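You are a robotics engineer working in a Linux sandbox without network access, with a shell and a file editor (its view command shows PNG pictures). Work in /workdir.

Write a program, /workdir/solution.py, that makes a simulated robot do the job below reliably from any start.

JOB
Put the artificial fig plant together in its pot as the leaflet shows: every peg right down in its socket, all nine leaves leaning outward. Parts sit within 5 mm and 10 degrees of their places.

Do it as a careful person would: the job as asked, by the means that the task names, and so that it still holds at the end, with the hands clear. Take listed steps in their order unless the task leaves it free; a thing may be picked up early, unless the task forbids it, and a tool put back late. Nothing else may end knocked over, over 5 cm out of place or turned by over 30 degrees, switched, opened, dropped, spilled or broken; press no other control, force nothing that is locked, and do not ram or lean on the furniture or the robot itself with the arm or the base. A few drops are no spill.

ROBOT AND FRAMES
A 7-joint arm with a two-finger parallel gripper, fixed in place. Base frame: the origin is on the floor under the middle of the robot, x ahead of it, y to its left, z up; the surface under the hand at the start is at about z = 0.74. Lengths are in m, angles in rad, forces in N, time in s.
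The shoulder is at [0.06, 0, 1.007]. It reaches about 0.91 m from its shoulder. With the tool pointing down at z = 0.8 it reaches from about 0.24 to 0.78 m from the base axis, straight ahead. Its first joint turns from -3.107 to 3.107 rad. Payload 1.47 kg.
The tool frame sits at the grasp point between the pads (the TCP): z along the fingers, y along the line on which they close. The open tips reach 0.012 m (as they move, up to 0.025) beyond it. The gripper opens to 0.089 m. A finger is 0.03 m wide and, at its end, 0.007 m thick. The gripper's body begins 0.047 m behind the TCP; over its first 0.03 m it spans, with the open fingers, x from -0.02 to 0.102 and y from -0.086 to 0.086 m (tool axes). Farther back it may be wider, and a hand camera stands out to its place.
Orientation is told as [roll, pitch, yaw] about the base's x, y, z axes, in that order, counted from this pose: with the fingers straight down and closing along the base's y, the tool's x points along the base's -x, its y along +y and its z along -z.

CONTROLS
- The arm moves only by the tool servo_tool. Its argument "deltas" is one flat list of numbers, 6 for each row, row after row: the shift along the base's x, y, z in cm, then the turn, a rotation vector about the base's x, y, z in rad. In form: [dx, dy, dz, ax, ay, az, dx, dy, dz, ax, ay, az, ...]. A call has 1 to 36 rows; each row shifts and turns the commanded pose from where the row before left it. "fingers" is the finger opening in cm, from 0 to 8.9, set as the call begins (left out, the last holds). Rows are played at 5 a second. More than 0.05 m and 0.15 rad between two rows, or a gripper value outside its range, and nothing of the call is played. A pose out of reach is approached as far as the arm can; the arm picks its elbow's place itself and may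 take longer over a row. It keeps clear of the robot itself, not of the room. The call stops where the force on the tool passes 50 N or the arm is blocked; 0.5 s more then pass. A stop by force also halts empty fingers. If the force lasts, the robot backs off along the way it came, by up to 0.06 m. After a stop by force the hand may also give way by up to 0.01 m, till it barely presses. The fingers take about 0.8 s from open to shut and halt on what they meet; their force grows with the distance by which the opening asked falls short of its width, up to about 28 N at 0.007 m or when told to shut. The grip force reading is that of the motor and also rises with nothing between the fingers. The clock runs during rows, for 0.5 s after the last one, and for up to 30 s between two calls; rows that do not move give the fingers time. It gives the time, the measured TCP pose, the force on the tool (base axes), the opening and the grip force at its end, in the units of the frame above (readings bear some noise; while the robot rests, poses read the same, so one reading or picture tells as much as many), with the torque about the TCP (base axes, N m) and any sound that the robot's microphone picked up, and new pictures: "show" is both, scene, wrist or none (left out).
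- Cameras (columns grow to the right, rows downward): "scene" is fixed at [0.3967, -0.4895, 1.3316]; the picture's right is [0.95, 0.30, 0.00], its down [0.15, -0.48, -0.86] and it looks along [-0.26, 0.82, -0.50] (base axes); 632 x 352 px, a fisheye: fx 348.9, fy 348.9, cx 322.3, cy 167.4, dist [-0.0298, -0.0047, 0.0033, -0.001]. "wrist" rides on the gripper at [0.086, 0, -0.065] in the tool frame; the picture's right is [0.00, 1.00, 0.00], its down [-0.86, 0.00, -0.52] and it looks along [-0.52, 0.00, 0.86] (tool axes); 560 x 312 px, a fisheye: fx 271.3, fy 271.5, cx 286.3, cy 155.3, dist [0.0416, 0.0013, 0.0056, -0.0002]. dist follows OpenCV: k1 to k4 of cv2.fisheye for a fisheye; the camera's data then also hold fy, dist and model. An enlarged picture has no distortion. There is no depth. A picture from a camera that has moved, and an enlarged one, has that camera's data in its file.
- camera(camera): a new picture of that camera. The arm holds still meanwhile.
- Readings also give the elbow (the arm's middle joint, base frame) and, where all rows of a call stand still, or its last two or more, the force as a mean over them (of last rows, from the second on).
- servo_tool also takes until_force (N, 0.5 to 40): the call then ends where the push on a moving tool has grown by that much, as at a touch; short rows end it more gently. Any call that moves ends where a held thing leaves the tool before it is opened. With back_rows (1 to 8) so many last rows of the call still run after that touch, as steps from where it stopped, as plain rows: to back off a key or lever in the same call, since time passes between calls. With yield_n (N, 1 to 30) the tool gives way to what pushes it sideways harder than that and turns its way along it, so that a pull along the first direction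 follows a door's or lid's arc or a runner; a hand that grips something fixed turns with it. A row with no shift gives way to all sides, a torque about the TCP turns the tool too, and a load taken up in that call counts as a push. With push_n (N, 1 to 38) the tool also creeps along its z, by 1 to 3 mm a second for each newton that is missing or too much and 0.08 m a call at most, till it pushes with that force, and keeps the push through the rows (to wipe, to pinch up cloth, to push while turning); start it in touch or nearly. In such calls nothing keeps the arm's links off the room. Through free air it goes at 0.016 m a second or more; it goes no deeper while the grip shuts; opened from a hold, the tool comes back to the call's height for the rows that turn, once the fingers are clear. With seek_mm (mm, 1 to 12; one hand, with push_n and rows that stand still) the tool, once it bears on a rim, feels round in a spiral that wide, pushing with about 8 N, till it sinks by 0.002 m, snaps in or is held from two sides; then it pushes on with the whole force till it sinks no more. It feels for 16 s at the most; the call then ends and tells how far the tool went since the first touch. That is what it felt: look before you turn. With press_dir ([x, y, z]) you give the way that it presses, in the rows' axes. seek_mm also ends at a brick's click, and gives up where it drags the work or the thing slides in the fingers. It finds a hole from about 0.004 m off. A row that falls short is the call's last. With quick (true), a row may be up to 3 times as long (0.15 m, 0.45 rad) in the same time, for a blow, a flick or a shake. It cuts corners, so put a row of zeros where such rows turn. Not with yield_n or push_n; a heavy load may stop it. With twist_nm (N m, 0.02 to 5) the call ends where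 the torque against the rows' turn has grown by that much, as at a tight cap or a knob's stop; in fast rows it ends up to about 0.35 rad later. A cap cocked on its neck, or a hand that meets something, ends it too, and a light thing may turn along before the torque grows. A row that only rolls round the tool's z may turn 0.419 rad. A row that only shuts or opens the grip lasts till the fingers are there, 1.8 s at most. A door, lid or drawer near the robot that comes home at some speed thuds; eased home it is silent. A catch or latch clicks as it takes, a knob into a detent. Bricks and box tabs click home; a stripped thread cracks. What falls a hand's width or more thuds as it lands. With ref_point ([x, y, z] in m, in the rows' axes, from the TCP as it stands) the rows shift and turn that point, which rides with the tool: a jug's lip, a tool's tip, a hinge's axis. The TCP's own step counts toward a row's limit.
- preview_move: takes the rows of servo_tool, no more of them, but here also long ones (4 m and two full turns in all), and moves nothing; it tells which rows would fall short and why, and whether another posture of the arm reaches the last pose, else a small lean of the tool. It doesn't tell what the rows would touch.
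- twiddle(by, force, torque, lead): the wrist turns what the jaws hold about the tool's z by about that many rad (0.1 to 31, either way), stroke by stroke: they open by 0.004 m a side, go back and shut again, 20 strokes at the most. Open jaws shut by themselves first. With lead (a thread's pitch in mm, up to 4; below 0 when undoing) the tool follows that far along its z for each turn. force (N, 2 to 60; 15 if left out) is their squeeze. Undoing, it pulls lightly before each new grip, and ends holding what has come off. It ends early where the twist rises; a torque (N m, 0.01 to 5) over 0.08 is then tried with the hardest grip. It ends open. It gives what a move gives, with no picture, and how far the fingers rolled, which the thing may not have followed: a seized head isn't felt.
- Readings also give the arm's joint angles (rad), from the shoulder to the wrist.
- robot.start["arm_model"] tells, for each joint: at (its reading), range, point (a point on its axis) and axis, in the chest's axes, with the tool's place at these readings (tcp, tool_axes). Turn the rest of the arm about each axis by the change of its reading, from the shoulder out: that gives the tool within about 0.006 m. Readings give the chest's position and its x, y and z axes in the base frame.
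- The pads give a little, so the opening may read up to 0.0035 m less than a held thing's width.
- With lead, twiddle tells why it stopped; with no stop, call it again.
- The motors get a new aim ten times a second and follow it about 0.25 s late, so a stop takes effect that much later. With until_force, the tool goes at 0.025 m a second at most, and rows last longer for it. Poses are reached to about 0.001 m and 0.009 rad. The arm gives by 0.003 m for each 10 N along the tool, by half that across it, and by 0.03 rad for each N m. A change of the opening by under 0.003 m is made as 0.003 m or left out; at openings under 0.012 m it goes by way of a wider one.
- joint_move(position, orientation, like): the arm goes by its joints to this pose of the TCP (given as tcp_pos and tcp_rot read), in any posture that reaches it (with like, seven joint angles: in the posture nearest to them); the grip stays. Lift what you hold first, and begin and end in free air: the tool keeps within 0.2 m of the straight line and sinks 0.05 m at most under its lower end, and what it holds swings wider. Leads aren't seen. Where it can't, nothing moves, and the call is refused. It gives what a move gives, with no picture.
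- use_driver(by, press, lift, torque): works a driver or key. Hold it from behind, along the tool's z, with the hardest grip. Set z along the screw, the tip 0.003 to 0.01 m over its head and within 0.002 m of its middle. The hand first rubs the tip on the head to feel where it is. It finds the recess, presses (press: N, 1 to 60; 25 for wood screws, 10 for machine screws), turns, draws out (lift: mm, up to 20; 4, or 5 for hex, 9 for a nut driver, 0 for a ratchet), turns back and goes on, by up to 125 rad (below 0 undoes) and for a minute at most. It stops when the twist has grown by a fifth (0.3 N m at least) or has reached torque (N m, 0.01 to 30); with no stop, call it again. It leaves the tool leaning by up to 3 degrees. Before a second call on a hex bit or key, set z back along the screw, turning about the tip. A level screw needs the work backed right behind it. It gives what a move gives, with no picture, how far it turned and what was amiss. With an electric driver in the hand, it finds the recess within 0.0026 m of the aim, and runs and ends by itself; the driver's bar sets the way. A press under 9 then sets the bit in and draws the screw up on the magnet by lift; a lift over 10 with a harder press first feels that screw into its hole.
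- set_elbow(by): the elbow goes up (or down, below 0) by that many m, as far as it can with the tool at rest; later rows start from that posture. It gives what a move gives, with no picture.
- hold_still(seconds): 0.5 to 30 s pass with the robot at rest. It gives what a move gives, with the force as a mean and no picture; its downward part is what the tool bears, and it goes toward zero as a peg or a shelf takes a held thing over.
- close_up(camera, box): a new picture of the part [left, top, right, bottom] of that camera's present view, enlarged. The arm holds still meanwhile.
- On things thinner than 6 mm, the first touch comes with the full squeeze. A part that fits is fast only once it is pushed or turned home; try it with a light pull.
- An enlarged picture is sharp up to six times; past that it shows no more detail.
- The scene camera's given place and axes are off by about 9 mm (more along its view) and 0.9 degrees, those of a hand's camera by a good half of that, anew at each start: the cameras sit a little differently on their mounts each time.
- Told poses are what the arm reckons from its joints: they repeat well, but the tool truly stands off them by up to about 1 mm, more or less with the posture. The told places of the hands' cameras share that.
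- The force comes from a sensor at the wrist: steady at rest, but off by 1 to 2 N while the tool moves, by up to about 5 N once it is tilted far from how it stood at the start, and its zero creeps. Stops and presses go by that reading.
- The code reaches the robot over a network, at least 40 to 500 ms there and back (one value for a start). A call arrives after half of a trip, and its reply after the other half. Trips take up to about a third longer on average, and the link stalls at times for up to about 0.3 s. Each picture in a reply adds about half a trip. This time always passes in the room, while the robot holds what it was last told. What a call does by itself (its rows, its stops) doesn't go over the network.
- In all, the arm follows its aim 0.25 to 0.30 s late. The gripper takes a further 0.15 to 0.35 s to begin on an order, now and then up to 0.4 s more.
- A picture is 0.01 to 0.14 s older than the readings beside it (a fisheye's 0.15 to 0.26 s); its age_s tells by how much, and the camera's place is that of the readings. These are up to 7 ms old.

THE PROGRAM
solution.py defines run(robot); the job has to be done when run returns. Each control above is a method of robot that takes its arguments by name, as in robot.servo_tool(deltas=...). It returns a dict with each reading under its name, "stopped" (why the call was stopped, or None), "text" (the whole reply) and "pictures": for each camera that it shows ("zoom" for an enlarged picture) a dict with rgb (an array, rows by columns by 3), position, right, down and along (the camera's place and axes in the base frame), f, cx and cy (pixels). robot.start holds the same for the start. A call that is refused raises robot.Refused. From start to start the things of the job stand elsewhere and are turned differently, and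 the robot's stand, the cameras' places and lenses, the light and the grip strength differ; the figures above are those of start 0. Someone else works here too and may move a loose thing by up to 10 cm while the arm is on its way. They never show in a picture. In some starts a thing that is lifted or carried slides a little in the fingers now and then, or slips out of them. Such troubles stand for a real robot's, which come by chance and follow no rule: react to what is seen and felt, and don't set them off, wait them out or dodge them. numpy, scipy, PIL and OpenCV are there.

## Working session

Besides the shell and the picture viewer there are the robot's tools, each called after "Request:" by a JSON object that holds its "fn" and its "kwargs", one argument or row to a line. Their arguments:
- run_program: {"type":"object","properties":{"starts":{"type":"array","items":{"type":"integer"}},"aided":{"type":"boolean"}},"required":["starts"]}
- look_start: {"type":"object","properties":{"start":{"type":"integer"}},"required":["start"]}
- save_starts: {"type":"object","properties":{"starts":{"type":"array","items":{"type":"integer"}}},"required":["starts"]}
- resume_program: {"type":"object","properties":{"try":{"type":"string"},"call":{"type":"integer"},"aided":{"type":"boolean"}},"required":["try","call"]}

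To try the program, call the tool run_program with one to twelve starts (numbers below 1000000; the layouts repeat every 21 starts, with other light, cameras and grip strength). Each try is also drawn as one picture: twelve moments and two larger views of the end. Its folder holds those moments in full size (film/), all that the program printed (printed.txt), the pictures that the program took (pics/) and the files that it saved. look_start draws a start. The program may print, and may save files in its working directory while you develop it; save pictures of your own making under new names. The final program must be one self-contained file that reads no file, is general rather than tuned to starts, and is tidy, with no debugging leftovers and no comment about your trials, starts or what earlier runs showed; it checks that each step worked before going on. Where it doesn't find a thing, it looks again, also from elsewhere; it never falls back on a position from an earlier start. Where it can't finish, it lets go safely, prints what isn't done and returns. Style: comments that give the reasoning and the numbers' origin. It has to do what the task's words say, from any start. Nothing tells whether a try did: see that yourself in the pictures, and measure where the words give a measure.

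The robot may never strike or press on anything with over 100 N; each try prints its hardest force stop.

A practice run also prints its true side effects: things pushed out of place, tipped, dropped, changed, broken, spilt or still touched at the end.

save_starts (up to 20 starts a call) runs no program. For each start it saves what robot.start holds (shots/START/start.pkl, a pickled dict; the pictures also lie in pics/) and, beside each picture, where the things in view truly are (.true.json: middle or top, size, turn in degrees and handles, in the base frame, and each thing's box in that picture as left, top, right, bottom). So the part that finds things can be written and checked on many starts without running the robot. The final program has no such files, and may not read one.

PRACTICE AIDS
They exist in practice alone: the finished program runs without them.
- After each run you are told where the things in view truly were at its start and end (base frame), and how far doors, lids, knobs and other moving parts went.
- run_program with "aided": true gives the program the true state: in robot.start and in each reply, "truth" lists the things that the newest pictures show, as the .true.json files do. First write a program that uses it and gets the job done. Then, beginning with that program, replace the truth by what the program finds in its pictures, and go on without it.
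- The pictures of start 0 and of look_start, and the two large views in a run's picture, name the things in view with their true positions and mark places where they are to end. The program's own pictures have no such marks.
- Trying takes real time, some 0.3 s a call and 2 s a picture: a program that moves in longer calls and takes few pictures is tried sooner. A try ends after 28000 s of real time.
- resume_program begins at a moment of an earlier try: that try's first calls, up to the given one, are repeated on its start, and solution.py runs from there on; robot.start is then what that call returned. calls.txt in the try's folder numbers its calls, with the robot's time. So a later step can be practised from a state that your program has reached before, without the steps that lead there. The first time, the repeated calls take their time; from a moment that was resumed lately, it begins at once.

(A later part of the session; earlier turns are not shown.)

```bash
cd /workdir && cat src/h_job.py
```

```text
# ---------------------------------------------------------------- the job

class Job:
    """Looks over the table, then moves one part at a time. Whatever goes wrong raises a Setback, after which
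    `advance` goes on from what is then known."""
    PATIENCE = 24  # setbacks in a row, with no part added, before it gives up
    SEARCHES = 3   # the same for searches of the whole table that find nothing

    def __init__(self, robot):
        self.hand = Hand(robot)
        self.scene = self.plant = self.planner = None
        self.table = 0.74  # as the task gives it, until the pot has been measured
        self.held = self.gripped = self.grasp = None  # a part, how it was gripped and how it was last seen to sit
        self.bound_for_plant = False
        self.way_back = None  # the pose to return to when the hand is down among things
        self.clues = []       # where things that are missing were last seen
        self.vain = 0         # searches in a row that did not find what is needed next
        self.doubt = False    # whether the plant has to be looked over before the hand comes near it

    # ------------------------------------------------------------ moving and looking

    @property
    def things(self):
        return self.scene.things if self.scene else []

    def router(self, opening=0.0):
        load = self.held and apply(inv(self.grasp.G), self.held.shape.cloud(7 * MM))
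        floor = self.plant.cloud[:, 2].max() if self.doubt else 0.0
        return Router(self.hand.joints, Room(self.things, self.table), max(opening, self.hand.opening), load, floor,
                      self.scene and self.scene.edge)

    def move(self, T, posture=None, **how):
        """Moves the tool and makes sure that the load is still there. Tells whether the hand got to the end."""
        arrived = self.hand.go(T, **how) if posture is None else self.hand.repose(T, posture)
        if self.held:
            self.held.T = self.hand.T @ inv(self.grasp.G)
            if self.hand.opening < self.grasp.width - 4 * MM:  # the pads give by 3.5 mm at most
                part, self.held = self.held, None
                self.clues.append(part.middle)
                self.mistrust_plant()
                raise Setback('the %s slipped out of the fingers' % part.name)
        return arrived

    def mistrust_plant(self):
        """After a mishap near it. The pot is so light that it slides away at a touch that cannot be felt."""
        if self.plant and norm(self.hand.T[:2, 3] - self.plant.pot.T[:2, 3]) < 0.3:
            self.doubt = True

    def creep(self, T, step=8 * MM):
        """A short move close to things."""
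        if not self.move(T, step=step, swing=0.05, rest=3, until_force=10):
            if not self.held:
                self.hand.joints.barred.append(T)
            self.mistrust_plant()
            raise Setback('the hand met something')

    def withdraw(self):
        if self.way_back is not None:
            T, self.way_back = self.way_back, None
            self.move(T, step=10 * MM, swing=0.05, rest=1)

    def reaches(self, T, opening=None):
        """Travels to a pose through free air, if there is a way."""
        self.withdraw()
        hand = self.hand
        stages = self.router(opening or 0.0).route(hand.T, hand.q, T)
        if stages is None:
            return False
        stopped = False
        with contextlib.suppress(hand.robot.Refused):
            stopped = not all(self.move(*stage) for stage in stages)
            if not stopped and hand.can_go(T):
                stopped = not self.move(T, rest=3, opening=opening)
                if not stopped:
                    return True
        hand.joints.barred.append(T)
        if stopped:
            self.mistrust_plant()
            raise Setback('the arm stopped short')
        return False

    def travel(self, *poses, opening=None):
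        """Travels to the first of these poses that can be reached."""
        if not any(self.reaches(T, opening) for T in poses):
            self.hand.joints.barred += poses[:1]
            raise Setback('no free way for the hand')

    def ring(self, target, count, stances, above=0.0):
        """Goes round a target and yields at up to `count` stops. stances: distances and slants, best first."""
        self.withdraw()
        router, stops = self.router(), []
        for heading in bearing(target) + (np.arange(count) + 0.5) * 2 * np.pi / count:
            for distance, slant in stances:
                T = viewpoint(target, distance, heading, slant * DEG, above)
                q = router.posture(T, 30 * MM)
                if q is not None:
                    stops.append((q[6], T))
                    break
        for _, T in sorted(stops, key=lambda stop: stop[0], reverse=bool(self.hand.q[6] > 0)):
            if self.reaches(T):
                yield T

    def look_round(self, target, count, stances):
        """Fisheye pictures from a ring. The fingers hide least when shut; up there, nothing can be between them."""
        views = []
        for _ in self.ring(target, count, stances):
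            if self.hand.opening > 2 * MM:
                self.hand.grip(0)
            views.append(self.hand.look())
        return views

    # ------------------------------------------------------------ finding things

    def sweep(self):
        """Fisheye pictures of the whole table, from two arcs round the robot that end where the table does. The
        picture's long side lies along the radius, and the fingers are shut to hide little."""
        hand, views = self.hand, []
        start = angle = bearing(hand.T[:3, 3])
        white = table_colour([hand.lens])

        def stop(radius, height, side):
            eye = np.array([0.06 + radius * np.cos(angle), radius * np.sin(angle), self.table + height])
            return viewpoint(eye, 0, angle + side * np.pi / 2, 12 * DEG)

        inner, outer = (0.38, 0.35, 1), (0.57, 0.39, -1)
        hand.grip(0)
        posture = hand.joints.solve(stop(*inner))
        if posture is not None:  # the arm may start with its elbow to one side
            with contextlib.suppress(hand.robot.Refused):
                hand.repose(stop(*inner), posture)
        # The top fills 0.25 to 0.5 of a picture from over it, and under 0.1 once the outer arc has left it.
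        for arc, way, ended in ((inner, -1, lambda blue: blue < 0.2),
                                (outer, 1, lambda blue: blue < 0.12 and angle > start),
                                (inner, -1, lambda blue: angle < start + 0.45)):
            blue = 1.0
            while True:
                with contextlib.suppress(Setback):  # the pictures overlap widely, so a stop may be left out
                    if self.reaches(stop(*arc)):
                        views.append(hand.look())
                        blue = (classes(views[-1], white)['table'] * ~views[-1].handed()).mean()
                if ended(blue) or way * (angle - start) > 2.1:
                    break
                angle += way * 17 * DEG
        return views

    def survey(self):
        hand = self.hand
        hand.locate_camera()
        views = self.sweep()
        if len(views) < 6:
            raise Setback('the hand cannot get over the table')
        hand.read_mount([hand.lens] + views)
        scene = self.scene = Scene(views, self.table)
        # The pot and the holders are large and are seen from all round, so they tell how the camera is turned.
        scene.find(views, FIXTURES[:3])
        hand.calibrate([hand.lens, views[0]], [(t, best_views(t, views, 6)) for t in scene.things], 6 * MM, views)
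        for thing in scene.things:
            settle(thing, best_views(thing, views, 4), scene.things, 2 * MM, starts=4)
        scene.find(views, self.missing())
        if self.missing():
            self.search(lambda: not self.missing())

    def missing(self):
        known = collections.Counter((t.kind, t.size) for t in self.things + [self.held] if t)
        return list((collections.Counter(FIXTURES + STEPS) - known).elements())

    def lose(self, thing):
        self.things.remove(thing)
        self.clues.append(thing.middle)

    def search(self, enough):
        """Looks for what is missing: where it was last seen, and then all over the table until it has enough."""
        low, high = self.scene.edge.min(0), self.scene.edge.max(0)
        places = [p for p in itertools.product(*(np.arange(a + 0.1, b, 0.2) for a, b in zip(low, high)))
                  if inside(self.scene.edge, p) > 0.05 and norm(p) < 0.8]
        clues, self.clues = self.clues, []
        places.sort(key=lambda p: norm(p - (clues[0] if clues else self.hand.T[:3, 3])[:2]))
        for k, place in enumerate(clues + places):
            if not self.missing() or k >= len(clues) and enough():
                return
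            target = np.r_[place[:2], self.table + 0.02]
            views = self.look_round(target, 6, ((0.33, 28), (0.42, 28), (0.5, 15), (0.42, 42)))
            if views:
                for thing in [t for t in self.things if t.kind != 'leaflet' and not self.in_plant(t)]:
                    if norm(thing.middle - target) < 0.2 and all(
                            self.scene.gone(thing, view) for view in best_views(thing, views, 2) or views):
                        self.things.remove(thing)
                self.scene.find(views, self.missing(), target)

    def in_plant(self, thing):
        return self.plant is not None and thing in [self.plant.pot] + self.plant.parts

    def gauge(self):
        """Measures the pot from close by. That gives the table's height, the turn of the three-sided socket and,
        with the fingers, the last word on how the camera sits."""
        hand = self.hand
        pot = next(t for t in self.things if t.kind == 'pot')
        boss = apply(pot.T, UP * POT_BOSS * MM)
        hand.grip(30 * MM)
        views = [hand.look(boss, 0.06) for _ in self.ring(boss, 4, ((0.19, 25), (0.25, 20), (0.32, 15)), 0.1)]
        if len(views) < 2 or fit(pot, views, self.things, [3, 3, 2, 0.2, 0.2, 0.1], 8 * MM) < 0.5:
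            self.lose(pot)
            raise Setback('the pot is not where it was')
        hand.grip(20 * MM)
        hand.calibrate(views + [hand.look(apply(hand.T, UP * 0.01), 0.03)], [(pot, views)], 2.5 * MM, views)
        pot.T = pot.T @ turn(z=key_turn(pot, views))
        self.table = self.scene.table = pot.T[2, 3]
        self.plant, self.planner = Plant(pot), Planner(hand.joints, self.table, self.scene.edge)

    # ------------------------------------------------------------ looking the plant over

    def find_pot(self):
        """Finds the pot near where it stood, by looking in under the leaves."""
        pot = self.plant.pot
        views = self.look_round(pot.middle, 8, ((0.45, 42), (0.56, 42), (0.5, 28), (0.55, 15)))
        found = self.scene.without([pot] + self.plant.parts).find(views, [('pot', None)], pot.middle)
        if not found:
            raise Setback('the pot is not to be seen')
        pot.T = shift(*(found[0].T - pot.T)[:2, 3]) @ pot.T
        self.plant.carry(pot)

    def review(self):
        """Looks at the plant from all round, and keeps in it only the parts that are down in their sockets."""
        plant, pot, X = self.plant, self.plant.pot, self.plant.cloud
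        middle = np.r_[pot.T[:2, 3], max(X[:, 2].max() - 0.1, pot.middle[2])]
        stances = (0.3, 35), (0.36, 35), (0.4, 22), (0.45, 12)
        views = [self.hand.look(X, 0.015) for _ in self.ring(middle, 4, stances)]
        tries = [([d, d, 1, 0.1, 0.1, 0.1], 2 * d * MM) for d in (2, 7)]
        if len(views) < 2 or refit(pot, views, self.things, tries) < 0.5:
            self.find_pot()
            raise Setback('the pot had moved')
        plant.measure(views, self.things)
        self.doubt, astray = False, []
        for part in plant.parts[::-1]:
            if plant.on(part) or part.kind == 'gravel' and plant.parts[1:]:
                continue  # what stands on it shows that it is in place
            agrees = fit_in_place(part, views, self.things)
            if agrees > 0.45 and seated(part, 3 * MM):  # from this far, heights are good to 1 mm
                plant.carry(part)
                continue
            plant.parts.remove(part)
            astray.append(part.name)
            if agrees < 0.6:
                self.lose(part)
        if astray:
            raise Setback('not in place: ' + ', '.join(astray))

    # ------------------------------------------------------------ taking a part

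    def order(self):
        return Order(self.planner, self.plant, self.things)

    def close_look(self, part, *more):
        """An enlarged picture of a part's handle and what is near it, and of other points if given."""
        X = part.cloud(7 * MM)
        return self.hand.look(np.concatenate([X[norm(X - centre(part)) < 0.05], *more]), 4 * MM)

    def inspect(self, part, poses, opening):
        """Measures a loose part from the first of these poses that can be reached, or else from a side on which
        nothing hides it, and makes sure that its neighbours are still there too."""
        router, room = self.router(opening), Room([t for t in self.things if t is not part], self.table)
        sides = [viewpoint(part.middle, distance, bearing(part.middle) + heading * DEG, slant * DEG)
                 for distance in (0.25, 0.42) for slant in (25, 50) for heading in (90, -90, 45, -45, 135, -135, 0)]
        sides.sort(key=lambda T: room.distance(np.linspace(part.middle, (T @ MOUNT)[:3, 3], 30)[5:]) < 10 * MM)
        self.travel(*(T for T in poses + sides if router.posture(T, 12 * MM) is not None), opening=opening)
        wide, view = self.hand.look(), self.hand.look(part.cloud(7 * MM), 12 * MM)
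        moved = [t for t in self.things if t is not part and t.kind != 'leaflet' and not self.in_plant(t)
                 and norm(t.middle - centre(part)) < 0.25 and self.scene.gone(t, wide)]
        if all(settle(part, [view], self.things, reach) < 0.65 for reach in (6 * MM, 12 * MM, 4 * MM)):
            moved.append(part)
        for thing in moved:
            self.lose(thing)
        if moved:
            raise Setback('not where it was: ' + ', '.join(t.name for t in moved))
        return view

    def miss(self, part, why, approach=None):
        """Leaves a part to be looked for anew. Should it still lie there, the hand will come in another way."""
        self.lose(part)
        self.hand.joints.barred.append(self.hand.T if approach is None else approach)
        raise Setback(why % part.name)

    def push(self, part):
        """Pushes a part that cannot be taken as it lies, and then looks for it anew."""
        part.parked += 1
        self.inspect(part, [], 0.0)
        push = self.planner.push(part, [t for t in self.things if t is not part])
        if push is None:
            self.miss(part, 'no way to move the %s')
        self.travel(push.start @ shift(z=-STANDOFF), opening=push.opening)
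        self.way_back = self.hand.T
        self.creep(push.start)
        # A blade may lie flat, so the tips go down until they just touch what it lies on, if that is under them.
        if self.move(shift(z=-5 * MM) @ push.start, step=0.8 * MM, rest=1, until_force=2):
            self.move(push.start, rest=1)
        self.move(push.end @ inv(push.start) @ self.hand.T, step=4 * MM, rest=1, until_force=10)
        self.way_back, part.T = self.hand.T @ shift(z=-STANDOFF), push.outcomes[0].T
        self.mistrust_plant()
        self.miss(part, 'the %s had to be pushed free', push.start)

    def take(self, part, for_plant):
        hand = self.hand

        def planned():
            plan = self.order().into_plant(part) if for_plant else self.order().aside(part)
            if plan is None:
                raise Setback('no way to take the %s as it lies' % part.name)
            return plan.grasp

        # One picture tells distance poorly, so the first is taken from beside the way in.
        grasp = planned()
        views = [self.inspect(part, [part.T @ grasp.G @ shift(0, side * aside, -back) for aside, back in (
            (0.08, 0.08), (0.06, 0.13), (0.04, 0.06)) for side in (1, -1)], grasp.opening)]
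        grasp = planned()
        self.travel(part.T @ grasp.G @ shift(z=-STANDOFF), opening=grasp.opening)
        self.way_back = hand.T
        for back, reach in ((15 * MM, 4 * MM), (0, 2 * MM), (0, 1.5 * MM), (0, 1.5 * MM)):
            view = self.close_look(part)
            if settle(part, views + [view], self.things, reach) < 0.5 or part.traces[-1].belied():
                self.miss(part, 'the %s has moved')
            if apart(hand.T @ shift(z=0.02), part.T @ grasp.G @ shift(z=0.02))[0] < 0.6 * MM:
                break
            self.creep(part.T @ grasp.G @ shift(z=-back))
        self.pinch(part, grasp)
        self.bound_for_plant = for_plant

    def pinch(self, part, grasp):
        hand = self.hand
        G, way = inv(part.T) @ hand.T, way_out(part)
        if not -3.5 * MM < hand.grip(0) - grasp.width < 2.5 * MM:
            hand.grip(grasp.opening)
            self.miss(part, 'the fingers did not close on the %s')
        self.things.remove(part)
        self.held, self.way_back, self.bound_for_plant = part, None, False
        self.grasp = self.gripped = Grasp(part, centred(part, G))
        self.move(shift(*way * STANDOFF) @ hand.T, step=8 * MM, rest=2)
        self.regard(self.close_look(part))

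    def regard(self, view):
        """Measures how the held part sits; it may slide and pivot between the pads. One picture hardly tells
        its distance, so that is kept as it was gripped unless the part has plainly moved."""
        part, G = self.held, self.gripped.G
        view = copy.copy(view)
        view.opening -= 1.6 * MM  # next to the pads their shadow hides the part's edges
        part.T = view.tool @ inv(G)
        pivot = jaws(part, G)
        sight = pivot[:3, 3] - apply(inv(part.T), view.T[:3, 3])
        pivot = pivot @ turn(y=np.arctan2(sight @ pivot[:3, 0], sight[2]))  # z along the line of sight
        tries = ([0.7, 0.3, 0.1, 1.5, 1, 1.5], 2 * MM), ([4, 0.3, 2, 4, 10, 4], 8 * MM)
        if refit(part, [view], self.things, tries, pivot) < 0.6:
            self.bound_for_plant = False
            raise Setback('the %s is not seen as it was gripped' % part.name)
        self.grasp = Grasp(part, inv(part.T) @ view.tool)
        distance, angle = apart(inv(G) @ pivot, inv(self.grasp.G) @ pivot)
        if distance > 1.5 * MM or angle > 4 * DEG:
            self.gripped = self.grasp

    # ------------------------------------------------------------ putting it in

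    def sight(self, part, reach):
        """Measures a base with the part over it or in it. A trunk stands loosely and tips with its load."""
        base = part.base
        X = base.cloud(7 * MM)
        view = self.close_look(part, X[X[:, 2] > X[:, 2].max() - 0.05])
        if part is self.held:
            part.T = view.tool @ inv(self.grasp.G)
        tip, spin = (0.2, 0.1) if base.kind == 'pot' else (1.5, 2)
        tries = [([d, d, d / 2, tip * wide, tip * wide, spin * wide], 2 * d * MM)
                 for d, wide in ((reach / MM / 2, 1), (3, 1.5), (8, 2))]
        start = base.T
        if refit(base, [view], self.things + [part], tries, np.eye(4)) < 0.55:
            base.T, self.doubt = start, True
            raise Setback('the plant is not where it was')
        self.plant.carry(base)
        return view

    def offset(self, reach):
        """Where the tip of the held part's peg is, from where it belongs and in the socket's axes."""
        part, tip = self.held, UP * -peg_length(self.held)
        self.regard(self.sight(part, reach))
        return apply(inv(part.place) @ part.T, tip) - tip

    def over_seat(self, height, nudge=(0, 0, 0)):
        """The tool's pose with the held part at a height over its seat. nudge: x and y (mm) and a tilt (degrees)."""
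        tip = shift(z=-peg_length(self.held))
        return (self.held.place @ shift(nudge[0] * MM, nudge[1] * MM, height)
                @ tip @ turn(y=nudge[2] * DEG) @ inv(tip) @ self.grasp.G)

    def lower(self, nudge):
        """Lines the peg up with its socket and pushes it in. Tells whether it went right down."""
        part, peg = self.held, peg_length(self.held)
        for _ in range(3):  # each move errs by about 0.4 mm; a leaf's slot takes 1.1 along and 0.7 across
            self.creep(self.over_seat(peg + 2.5 * MM, nudge), 4 * MM)
            if (abs(self.offset(1.5 * MM)[:2] / MM - nudge[:2]) < (0.6, 0.35)).all():
                break
        # The trunks give way under the push, so it aims well past the seat and ends by force.
        for push in (5, 8, 12):
            self.move(self.over_seat(-6 * MM, nudge), step=1.2 * MM, rest=1, until_force=push)
            height, nudge = self.offset(3 * MM)[2], (0, 0, 0)
            if not MM < height < peg - 5 * MM:  # else it is in the socket, but rubbing
                break
        if abs(height - peg) < 5 * MM:
            # It stands on the socket's rim. That tells what the picture cannot: how far it is from the camera.
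            sight = unit(apply(part.T, -UP * peg) - (self.hand.T @ self.hand.mount)[:3, 3])
            part.T = shift(*sight * np.clip((peg - height) / (sight @ part.place[:3, 2]), -8 * MM, 8 * MM)) @ part.T
            self.grasp = self.gripped = Grasp(part, inv(part.T) @ self.hand.T)
        return height < 2 * MM  # that is as well as one picture tells it

    def insert(self):
        plant, part, peg = self.plant, self.held, peg_length(self.held)
        part.base, seats = plant.base(part), plant.seats(part)
        costs = [self.planner.seat_cost(self.planner.socket_room(part.at(place), self.things), place, self.grasp)
                 for place in plant.places(part)]
        self.bound_for_plant = (plant.lacking[0] == (part.kind, part.size) and min(costs) < np.inf
                                and self.grasp.gap(self.grasp.trunk) > -1.5 * MM)
        if not self.bound_for_plant:
            raise Setback('the %s cannot go in as it is held' % part.name)
        part.seat = seats[np.argmin(costs)]
        # The first look is from over the whole plant, in case it has been moved.
        clear = max(plant.cloud[:, 2].max() + 10 * MM - part.place[2, 3], 35 * MM)
        self.travel(*(self.over_seat(peg + height) for height in (clear, 35 * MM, 15 * MM)))
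        self.way_back = self.hand.T
        self.offset(5 * MM)
        self.creep(self.over_seat(peg + 10 * MM))
        self.offset(3 * MM)
        tilt = 4 * (part.kind == 'leaf')  # then one edge of the peg finds the slot first
        if not any(map(self.lower, ((0, 0, 0), (0, 0, 0), (0, 0, tilt), (1.2, 0, -tilt), (-1.2, 0, 0)))):
            self.bound_for_plant = False
            raise Setback('the %s does not go in' % part.name)
        self.let_go(self.grasp.release)
        plant.attach(part, part.seat)
        self.doubt = True
        if fit_in_place(part, [self.sight(part, 6 * MM)], self.things) > 0.55 and seated(part, 1.5 * MM):
            plant.carry(part)
            self.doubt = not plant.lacking  # the finished plant is looked over once more

    def let_go(self, opening):
        """Opens the fingers and draws them back along their own length, as far as the arm reaches."""
        hand = self.hand
        self.things.append(self.held)
        self.held = self.way_back = None
        hand.grip(opening)
        ends = [hand.T @ shift(z=-share * STANDOFF) for share in (1, 0.75, 0.5)]
        self.move(next((T for T in ends if hand.joints.track(T, hand.q) is not None), ends[-1]), step=6 * MM, rest=3)

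    def park(self):
        part, order = self.held, self.order()
        self.withdraw()
        end = self.planner.parking(part, self.grasp, self.things, lambda T: order.later(part, T))
        if end is None:
            raise Setback('no room to put down the ' + part.name)
        self.travel(shift(z=STANDOFF) @ end @ self.grasp.G)
        self.way_back = self.hand.T
        with contextlib.suppress(Setback):
            self.regard(self.close_look(part))
        self.move(shift(z=6 * MM) @ end @ self.grasp.G, step=10 * MM, until_force=4)
        self.move(shift(z=-MM) @ end @ self.grasp.G, step=1.2 * MM, rest=1, until_force=3)
        part.parked += 1
        self.let_go(self.grasp.opening)
        part.T = settled(part, part.T)
        if settle(part, [self.hand.look(part.cloud(7 * MM), 15 * MM)], self.things, 8 * MM) < 0.65:
            self.lose(part)
            raise Setback('the %s did not stay as it was put down' % part.name)

    # ------------------------------------------------------------ all of it

    @property
    def lacking(self):
        return self.plant.lacking if self.plant else STEPS

    def at_hand(self):
        """Whether the thing that is needed next has been found."""
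        due = self.lacking[0] if self.plant else FIXTURES[0]
        return any((t.kind, t.size) == due and not self.in_plant(t) for t in self.things)

    def advance(self):
        """Does the next thing that is needed."""
        if self.scene is None:
            self.survey()
        elif self.held and self.bound_for_plant and not self.doubt:
            self.insert()
        elif self.held:
            self.park()
        elif self.doubt:
            self.review()
        elif self.clues or not self.at_hand():
            self.search(self.at_hand)
            self.vain = 0 if self.at_hand() else self.vain + 1
            if self.vain:
                raise Setback('not found: ' + ', '.join(Thing(*m).name for m in self.missing()))
        elif self.plant is None:
            self.gauge()
        else:
            part, how = self.order().next(*self.lacking[0])
            if how == 'push':
                self.push(part)
            else:
                self.take(part, how == 'in')

    def build(self):
        setbacks, fewest = 0, len(STEPS)
        while (self.lacking or self.doubt) and setbacks < self.PATIENCE and self.vain < self.SEARCHES:
            try:
                self.advance()
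            except Exception as setback:  # also a refused call, or a fit that had nothing to work on
                print('Setback: %s.' % setback)
                setbacks += 1
                if setbacks % 5 == 0:  # what was out of reach may not be from here
                    self.hand.joints.barred.clear()
            if len(self.lacking) < fewest:
                print('The %s is in.' % self.plant.parts[-1].name)
                setbacks, fewest = 0, len(self.lacking)
                self.hand.joints.barred.clear()

    def leave(self):
        """Puts down what is still in the hand, and lifts the hand clear of everything."""
            if self.held:
                self.park()
            self.withdraw()
            if self.held:
                drop = self.held.cloud(7 * MM)[:, 2].min() - self.table + 5 * MM
                self.move(shift(z=-drop) @ self.hand.T, step=4 * MM, rest=1, until_force=3)
                self.let_go(self.grasp.opening)
        up = self.router().rise(self.hand.T, self.hand.q, self.table + 0.4)  # the plant is 0.31 m high
        if up:
            self.hand.go(up[0], rest=2)


def run(robot):
    job = Job(robot)
    job.build()
    job.leave()
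    if job.lacking:
        print('Not done. Still to be put in:', ', '.join(Thing(*step).name for step in job.lacking))
    else:
        print('All parts were put in, but the last check could not be made.' if job.doubt else 'The plant is complete.')
```

```bash
cd /workdir && grep -l "bud slipped" runs/*/log.txt runs/*/printed.txt 2>/dev/null; ls runs/046_start148 | grep state | sed 's/state_//; s/.pkl//' | sort -n | tr '\n' ' '; echo; grep -n "bud" src/a_geom.py src/e_find.py src/g_plant.py; dev/lg 046_start148 "bud" 220 | sed -n 1,14p
```

```text
runs/036_start109/log.txt
runs/046_start148/log.txt
runs/036_start109/printed.txt
runs/046_start148/printed.txt
86 103 133 165 196 227 262 293 325 363 398 431 467 503 535 556 574 601 628 641 663 697 724 751 773 795 818 832 850 876 900 924 960 981 1002 1022 1044 1064 1085 1103 1126 1147 1167 1186 1208 1230 1250 1270 1291 1311 1334 1352 1374 1395 1413 1435 1455 
src/a_geom.py:274:def bud_shape():
src/a_geom.py:275:    """Pieces: collar with bud, peg."""
src/a_geom.py:382:    BUILD = dict(pot=pot_shape, gravel=gravel_shape, trunk=trunk_shape, leaf=leaf_shape, bud=bud_shape,
src/e_find.py:8:COLOUR = dict(leaf='green', bud='green', trunk='brown', gravel='black', pot='pale', holder='wood', leaflet='pale')
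src/e_find.py:10:ENOUGH = dict(leaf=0.66, bud=0.55, trunk=0.52, gravel=0.55, pot=0.45, holder=0.4, leaflet=0.75)
src/e_find.py:11:PARTS = ('gravel', 'trunk', 'leaf', 'bud')
src/e_find.py:88:    if thing.kind == 'bud':
src/e_find.py:116:    turns = np.arange(0, whole, 15 if thing.kind in ('leaf', 'bud') else 7.5) * DEG
src/e_find.py:158:    order = dict(trunk=3, pot=24, gravel=24, bud=24).get(a.kind, 1)
src/e_find.py:279:                take(grid, (['leaf', 'bud'], ['gravel'], ['trunk']), surplus)
src/g_plant.py:6:STEPS = [('gravel', None)] + [step for k in range(3) for step in [('trunk', k)] + [('leaf', k)] * 3] + [('bud', None)]
src/g_plant.py:11:    return dict(gravel=POT_BOSS - POT_FLOOR, trunk=TRUNK_PEG, leaf=LEAF_PEG, bud=BUD_PEG)[part.kind] * MM
src/g_plant.py:34:    angle = lean(off) if part.kind in ('gravel', 'bud') else norm(rotvec(off[:3, :3]))
src/g_plant.py:57:        k = {'gravel': -1, 'bud': 2, 'leaf': part.size}.get(part.kind, (part.size or 0) - 1)
 0.0 #1 truth plastic bud [0.388,-0.522,0.784] 0
 77.0 #86 things pot [ 0.495 -0.131 0.783] 0; holder [0.421 0.242 0.751] 0; holder [ 0.462 -0.427 0.751] 0; leaflet [ 0.725 -0.266 0.874] 0; large leaf [0.602 0.091 0.743] 41; large leaf [0.608 0.386 0.743] 41; small lea
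 721.5 #574 things holder [0.421 0.242 0.751] 0; holder [ 0.462 -0.427 0.751] 0; leaflet [ 0.725 -0.266 0.874] 0; small leaf [ 0.391 -0.472 0.758] 62; bud [ 0.389 -0.524 0.781] 3; small leaf [ 0.307 -0.464 0.743] 61; mis
 828.4 #663 things holder [0.421 0.242 0.751] 0; holder [ 0.462 -0.427 0.751] 0; leaflet [ 0.725 -0.266 0.874] 0; bud [ 0.389 -0.524 0.781] 3; small leaf [ 0.321 -0.59 0.745] 61; small leaf [ 0.525 -0.609 0.752] 125; mis
 971.9 #773 things holder [0.421 0.242 0.751] 0; holder [ 0.462 -0.427 0.751] 0; leaflet [ 0.725 -0.266 0.874] 0; bud [ 0.389 -0.524 0.781] 3; small leaf [0.622 0.249 0.743] 62; missing []
1067.9 #850 things holder [0.421 0.242 0.751] 0; holder [ 0.462 -0.427 0.751] 0; leaflet [ 0.725 -0.266 0.874] 0; bud [ 0.389 -0.524 0.781] 3; small leaf [0.551 0.001 0.751] 125; missing []
1217.3 #960 TAKE bud [ 0.389 -0.525 0.762] tilt 3 True
1226.3 #967 fit bud r6.0 a 0.96 [1.22,0.53,3.56,-0.14,-2.88,-0.98]
1229.2 #970 fit bud r4.0 a 0.96 [0.96,0.96] [0.18,0.02,0.17,-0.02,-0.07,-0.13]
1231.8 #972 fit bud r2.0 a 0.98 [0.97,0.99] [-0.36,-0.0,0.63,-0.05,-0.15,-0.14]
1233.9 #974 fit bud r1.5 a 0.98 [0.97,0.98] [-0.09,-0.13,-0.35,0.01,0.02,-0.07]
1233.9 #974 PINCH bud [ 0.388 -0.522 0.766] tilt 0 spin -20 pitch -0
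1235.5 #976 truth plastic bud [0.388,-0.522,0.829] 0
1237.7 #977 fit bud r2.0 a 0.98 [-0.02,0.0,0.03,0.13,0.5,0.13]
```

```bash
cd /workdir && sed -n 272,292p src/a_geom.py; sed -n 70,125p src/e_find.py; dev/lg 036_start109 "bud" 200 | sed -n 1,40p | grep -E "TAKE|PINCH|Setback|PUSH|is in"; grep -n "def hand_gap" -A32 src/a_geom.py; grep -n "def hand_bottom" -B1 -A12 src/a_geom.py; grep -n "def tip_reach" -A6 src/a_geom.py
```

```text
def bud_shape():
    """Pieces: collar with bud, peg."""
    return Shape([lathe([(0, 0), (6.5, 0), (6.5, 12.4), (5, 15.4), (5.63, 18), (6.96, 22), (7.35, 26), (7.11, 31),
                         (5.93, 37), (4.05, 44), (1.98, 50), (0.3, 54.6)]),
                  lathe([(0, -BUD_PEG), (3.2, -BUD_PEG), (3.9, 1 - BUD_PEG), (3.9, 0)])])


def pot_shape():
    """Pieces: pot, boss. The origin is on the table."""
    hole = polygon(circle(9.79, 3))
    return Shape([lathe([(0, 0), (42.7, 0), (52.07, POT_RIM - 1), (51.07, POT_RIM), (48.46, POT_RIM),
                         (48, POT_RIM - 1), (47, POT_FLOOR), (1, POT_FLOOR)], 48),
                  loft([(circle(11.93), POT_FLOOR), (circle(11.93), POT_BOSS - 1.1), (circle(10.83), POT_BOSS),
                        (hole, POT_BOSS), (hole, POT_BOSS - 17), (hole * 0.001, POT_BOSS - 17)])])


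def gravel_shape():
    """Pieces: collar, disc. The origin is on its underside."""
    return Shape([lathe([(17.05, 6), (17.05, 15.64), (12.67, 15.64), (12.67, 0)], 32),
    def places(self, cells):
        """The x and y of cells given as rows and columns."""
        return self.low[:2] + self.cell * np.asarray(cells)[:, ::-1]

    def score(self, poses, name, points, weights):
        X = (points @ poses[:, :3, :3].transpose(0, 2, 1) + poses[:, None, :3, 3] - self.low) / self.cell
        return ndimage.map_coordinates(self.share[name], X.T[::-1], order=1).T @ weights


def attitudes(thing):
    """The ways in which a thing may rest: its tilt, and heights (mm) of its lowest point above the table."""
    if thing.kind == 'leaf':  # in a holder; on peg and blade, maybe across a rail; on its back
        tilts = [LYING[thing.size] + d for d in (-14, 0, 14)] + [ON_BACK[thing.size] + d for d in (-12, 2)]
        return [(turn(y=DROOP), [RAIL - LEAF_PEG])] + [
            (turn(x=roll * DEG) @ turn(y=tilt * DEG), [0, 12, RAIL]) for tilt in tilts for roll in (-22, 0, 22)]
    if thing.kind == 'trunk':  # on its peg; on two cups with peg or top; on its top
        between_cups = turn(z=-(CUP_BEARING[thing.size] + 60) * DEG)
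        return [(turn(y=tilt * DEG) @ between_cups, [0, 6, RAIL]) for tilt in (0, 65, 85, 128, 180)]
    if thing.kind == 'bud':
        return [(np.eye(4), [0, RAIL - BUD_PEG]), (turn(y=88 * DEG), [0, 8, RAIL])]
    return [(np.eye(4), [0, 8, RAIL] if thing.kind == 'gravel' else [0])]


def stencil(thing, tilt, gap, count):
    """A class, with points (in the thing's axes) that should show it and points `gap` beside them that should
    not. The first weigh 1 in all and the others -1."""
    name, dense = COLOUR[thing.kind], apply(tilt, thing.shape.cloud(gap / 2))
    if thing.kind == 'leaflet':  # it hides what is behind it, so only its footprint stands out
        dense[:, 2] = 3 * MM
    if thing.kind == 'trunk' and lean(tilt) < 0.1:  # a trunk hardly shows against a holder, but its sockets do
        sockets = np.array([S[:3, 3] for S in cups(thing.size) + top(thing.size)[:1]])
        name, gap, dense = 'hole', 1.3 * gap, apply(tilt, sockets)
    random = np.random.default_rng(0)
    inside = dense[random.permutation(len(dense))[:count]]
    beside = (dense[:, None] + np.c_[circle(gap, 6), np.zeros(6)]).reshape(-1, 3)
    squeeze = (1, 1, 0.4)  # the views are from above, so they tell heights less well
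    beside = thinned(beside[cKDTree(dense * squeeze).query(beside * squeeze)[0] > 0.7 * gap], gap / 2)
    beside = beside[random.permutation(len(beside))[:count]]
    return (name, apply(inv(tilt), np.r_[inside, beside]),
            np.r_[np.full(len(inside), 1 / len(inside)), np.full(len(beside), -1 / len(beside))])


def guesses(grid, thing):
    """Poses at which a thing's shape shows in a grid, as things with a score."""
    gap, (nx, ny, _) = 1.8 * grid.cell, grid.count
    whole = dict(pot=1, gravel=1).get(thing.kind, 360)
    turns = np.arange(0, whole, 15 if thing.kind in ('leaf', 'bud') else 7.5) * DEG
    found = []
    for tilt, heights in attitudes(thing):
        name, points, weights = stencil(thing, tilt, gap, 70)
        share, stride = grid.share[name], 1 if name == 'hole' else 2
        cells = np.argwhere(ndimage.maximum_filter(share.max(0), 3)[::stride, ::stride] > 0.4) * stride
        centred = tilt @ pose(p=-points[weights > 0].mean(0))
        floor = grid.table - apply(centred, thing.shape.corners)[:, 2].min()
        tries = [shift(z=floor + height * MM) @ turn(z=a) @ centred for height in heights for a in turns]
        steps = [np.round((apply(T, points) - UP * grid.low[2]) / grid.cell).astype(int) @ (1, nx, nx * ny)
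 902.4 #716 TAKE bud [ 0.382 -0.362 0.765] tilt 1 True
 919.9 #732 PINCH bud [ 0.384 -0.359 0.766] tilt 0 spin -0 pitch -0
 928.9 #737 >> Setback: the bud slipped out of the fingers.
 950.1 #756 PUSH bud [ 0.421 -0.265 0.75 ] tilt 86
 968.5 #765 PUSH bud [ 0.422 -0.264 0.75 ] tilt 91
 992.1 #776 >> Setback: the bud had to be pushed free.
1012.9 #796 TAKE bud [ 0.449 -0.254 0.75 ] tilt 88 False
1025.5 #807 PINCH bud [ 0.449 -0.253 0.751] tilt 88 spin 180 pitch -60
354:def hand_gap(X, opening, most):
355-    """How far the nearest of some points (tool axes) is from the hand and its margins, up to `most`."""
356-    x, y, z = X.T
357-    keep = (z < 0.026 + most) & (np.abs(y) < 0.095 + most) & (np.abs(x - 0.026) < 0.09 + most)
358-    middle, half, rounding, margin = hand_boxes(opening)
359-    x, y, z = (np.abs(np.float32(v) - np.float32(middle[:, k, None])) - np.float32(half[:, k, None])
360-               for k, v in enumerate((x[keep], np.abs(y[keep]), z[keep])))
361-    near = np.nonzero(np.maximum(np.maximum(x, y), z) < np.float32(most + rounding + margin)[:, None])
362-    x, y, z = x[near], y[near], z[near]
363-    d = np.hypot(np.maximum(x, 0), np.maximum(z, 0)) + np.minimum(np.maximum(x, z), 0) - rounding[near[0]]
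364-    d = np.hypot(np.maximum(d, 0), np.maximum(y, 0)) + np.minimum(np.maximum(d, y), 0)
365-    return np.min(d - margin[near[0]], initial=most)
366-
367-
368-def hand_bottom(T, opening):
369-    """The height of the lowest point of the hand and its margins, for one pose of the tool or many."""
370-    middle, half, rounding, margin = hand_boxes(opening)
371-    x, y, z = (T[..., 2, k, None] for k in range(3))
372-    low = middle[:, 0] * x + middle[:, 2] * z - half[:, 0] * abs(x) - half[:, 2] * abs(z) \
373-        - (middle[:, 1] + half[:, 1]) * abs(y) - rounding * np.hypot(x, z) - margin
374-    return T[..., 2, 3] + low.min(-1)
375-
376-
377-FINGER = finger_shape()
378-
379-
380-class Thing:
381-    """Something in the room: its kind, its size (0 to 2, where there are three), its mesh and its pose."""
382-    BUILD = dict(pot=pot_shape, gravel=gravel_shape, trunk=trunk_shape, leaf=leaf_shape, bud=bud_shape,
383-                 holder=holder_shape, leaflet=leaflet_shape)
384-    shapes = {}
385-
386-    def __init__(self, kind, size=None, T=None):
367-
368:def hand_bottom(T, opening):
369-    """The height of the lowest point of the hand and its margins, for one pose of the tool or many."""
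370-    middle, half, rounding, margin = hand_boxes(opening)
371-    x, y, z = (T[..., 2, k, None] for k in range(3))
372-    low = middle[:, 0] * x + middle[:, 2] * z - half[:, 0] * abs(x) - half[:, 2] * abs(z) \
373-        - (middle[:, 1] + half[:, 1]) * abs(y) - rounding * np.hypot(x, z) - margin
374-    return T[..., 2, 3] + low.min(-1)
375-
376-
377-FINGER = finger_shape()
378-
379-
380-class Thing:
325:def tip_reach(opening):
326-    """How far the tips stand beyond the TCP: the fingers swing on links 55 mm long."""
327-    return (np.sqrt(55 ** 2 - (opening / 2 / MM - 8.94) ** 2) - 29.67) * MM
328-
329-
330-@functools.lru_cache(maxsize=64)
331-def hand_boxes(opening):
```

```bash
cd /workdir && cat src/g_plant.py | sed -n 95,194p
```

```text
            self.pot.T = start @ turn(z=angle)
            self.carry(self.pot)
            agrees = fit(self.pot, views, things, [0.5, 0.5, 0.5, 0.1, 0.1, 6], 10 * MM, np.eye(4), self.parts,
                         starts=16, count=150)
            trials.append((agrees, self.pot.T))
            if agrees > 0.7:
                break
        self.pot.T = max(trials, key=lambda trial: trial[0])[1]
        self.carry(self.pot)
        for trunk in trunks:
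            fit(trunk, views, things, [0.5, 0.5, 1, 2, 2, 2], 6 * MM, np.eye(4),
                [leaf for leaf in self.on(trunk) if leaf.kind == 'leaf' and leaf.base is trunk], starts=16, count=300)
            self.carry(trunk)

    def before(self, part):
        """The plant as it will stand when the last part of this kind and size is due."""
        plant = Plant(self.pot)
        plant.parts = list(self.parts)
        last = max(k for k, step in enumerate(self.lacking) if step == (part.kind, part.size))
        for step in self.lacking[:last]:
            ghost = Thing(*step)
            seat = plant.seats(ghost)[0]
            ghost.T = plant.base(ghost).T @ seat @ turn(y=DROOP * (ghost.kind == 'leaf'))
            plant.attach(ghost, seat)
        return plant

    def places(self, part):
        """The free places for a part, in the base frame."""
        return [self.base(part).T @ S for S in self.seats(part)]


class Order:
    """Decides which part is moved next: into the plant, or first aside, or pushed to where it can be taken."""
    EASY = 4.0  # a plan that costs more is not used if there is a way round it

    def __init__(self, planner, plant, things):
        self.planner, self.plant, self.things = planner, plant, things
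        self.loose = [t for t in things if (t.kind, t.size) in STEPS and t not in plant.parts]

    def without(self, *gone):
        return [t for t in self.things if t not in gone]

    def into_plant(self, part, *gone):
        return self.planner.direct(part, self.without(part, *gone), self.plant.places(part))

    def aside(self, part, *gone):
        return self.planner.lift(part, self.without(part, *gone))

    def later(self, part, T):
        """The cost of taking a part that lies at T into the plant when its turn comes."""
        plant = self.plant.before(part)
        fixed = [t for t in self.things if t not in self.loose + self.plant.parts + [part]] + plant.parts
        plan = self.planner.direct(part.at(T), fixed, plant.places(part), good=1.5)
        if plan:
            return plan.cost
        plan = self.planner.lift(part.at(T), fixed)  # it will have to be put down once more
        return 10 + (plan.cost if plan else 20)

    def freeing(self, part, depth=2):
        """The plan that sets a part aside, or else a neighbour that is in its way."""
        near = sorted((t for t in self.loose if t is not part and norm(t.middle - part.T[:3, 3]) < 0.2),
                      key=lambda t: norm(t.cloud(7 * MM) - part.T[:3, 3]).min())
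        over = [t for t in near if lies_over(t, part)]
        own = self.aside(part)
        if own and (not depth or not over and own.cost < 2 * self.EASY):
            return own
        for other in (over or near[:3]) if depth else ():
            helped = self.aside(part, other)
            if over or helped and (not own or helped.cost < own.cost - 1):
                plan = self.freeing(other, depth - 1)
                if plan:
                    return plan
        return own

    def next(self, kind, size):
        """The next part to move, and how: 'in', 'aside' or 'push'."""
        axis = self.plant.pot.T[:2, 3]
        due = sorted((t for t in self.loose if (t.kind, t.size) == (kind, size)), key=lambda t: norm(t.T[:2, 3] - axis))
        plans = [plan for plan in map(self.into_plant, due) if plan]
        ready = [plan for plan in plans if plan.cost < self.EASY and not any(
            lies_over(t, plan.part) for t in self.loose if t is not plan.part)]
        if ready and kind == 'leaf':
            # Leaves spread over the table, so what they would put out of reach is moved while there is room.
            for part in self.loose:
                near = part is not ready[0].part and norm(part.T[:2, 3] - axis) < 0.3 and not part.parked
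                if near and self.later(part, part.T) > self.EASY:
                    plan = self.freeing(part)
                    if plan is None:
                        return part, 'push'
                    if not plan.part.parked:
                        return plan.part, 'aside'
        if ready:
            return ready[0].part, 'in'
        for part in due:
            plan = part.parked < 3 and self.freeing(part)
            if plan and plan.part.parked < 3:
                return plan.part, 'aside'
        if plans:
            return min(plans, key=cheapest).part, 'in'
        return min(due, key=lambda part: part.parked), 'push'
```

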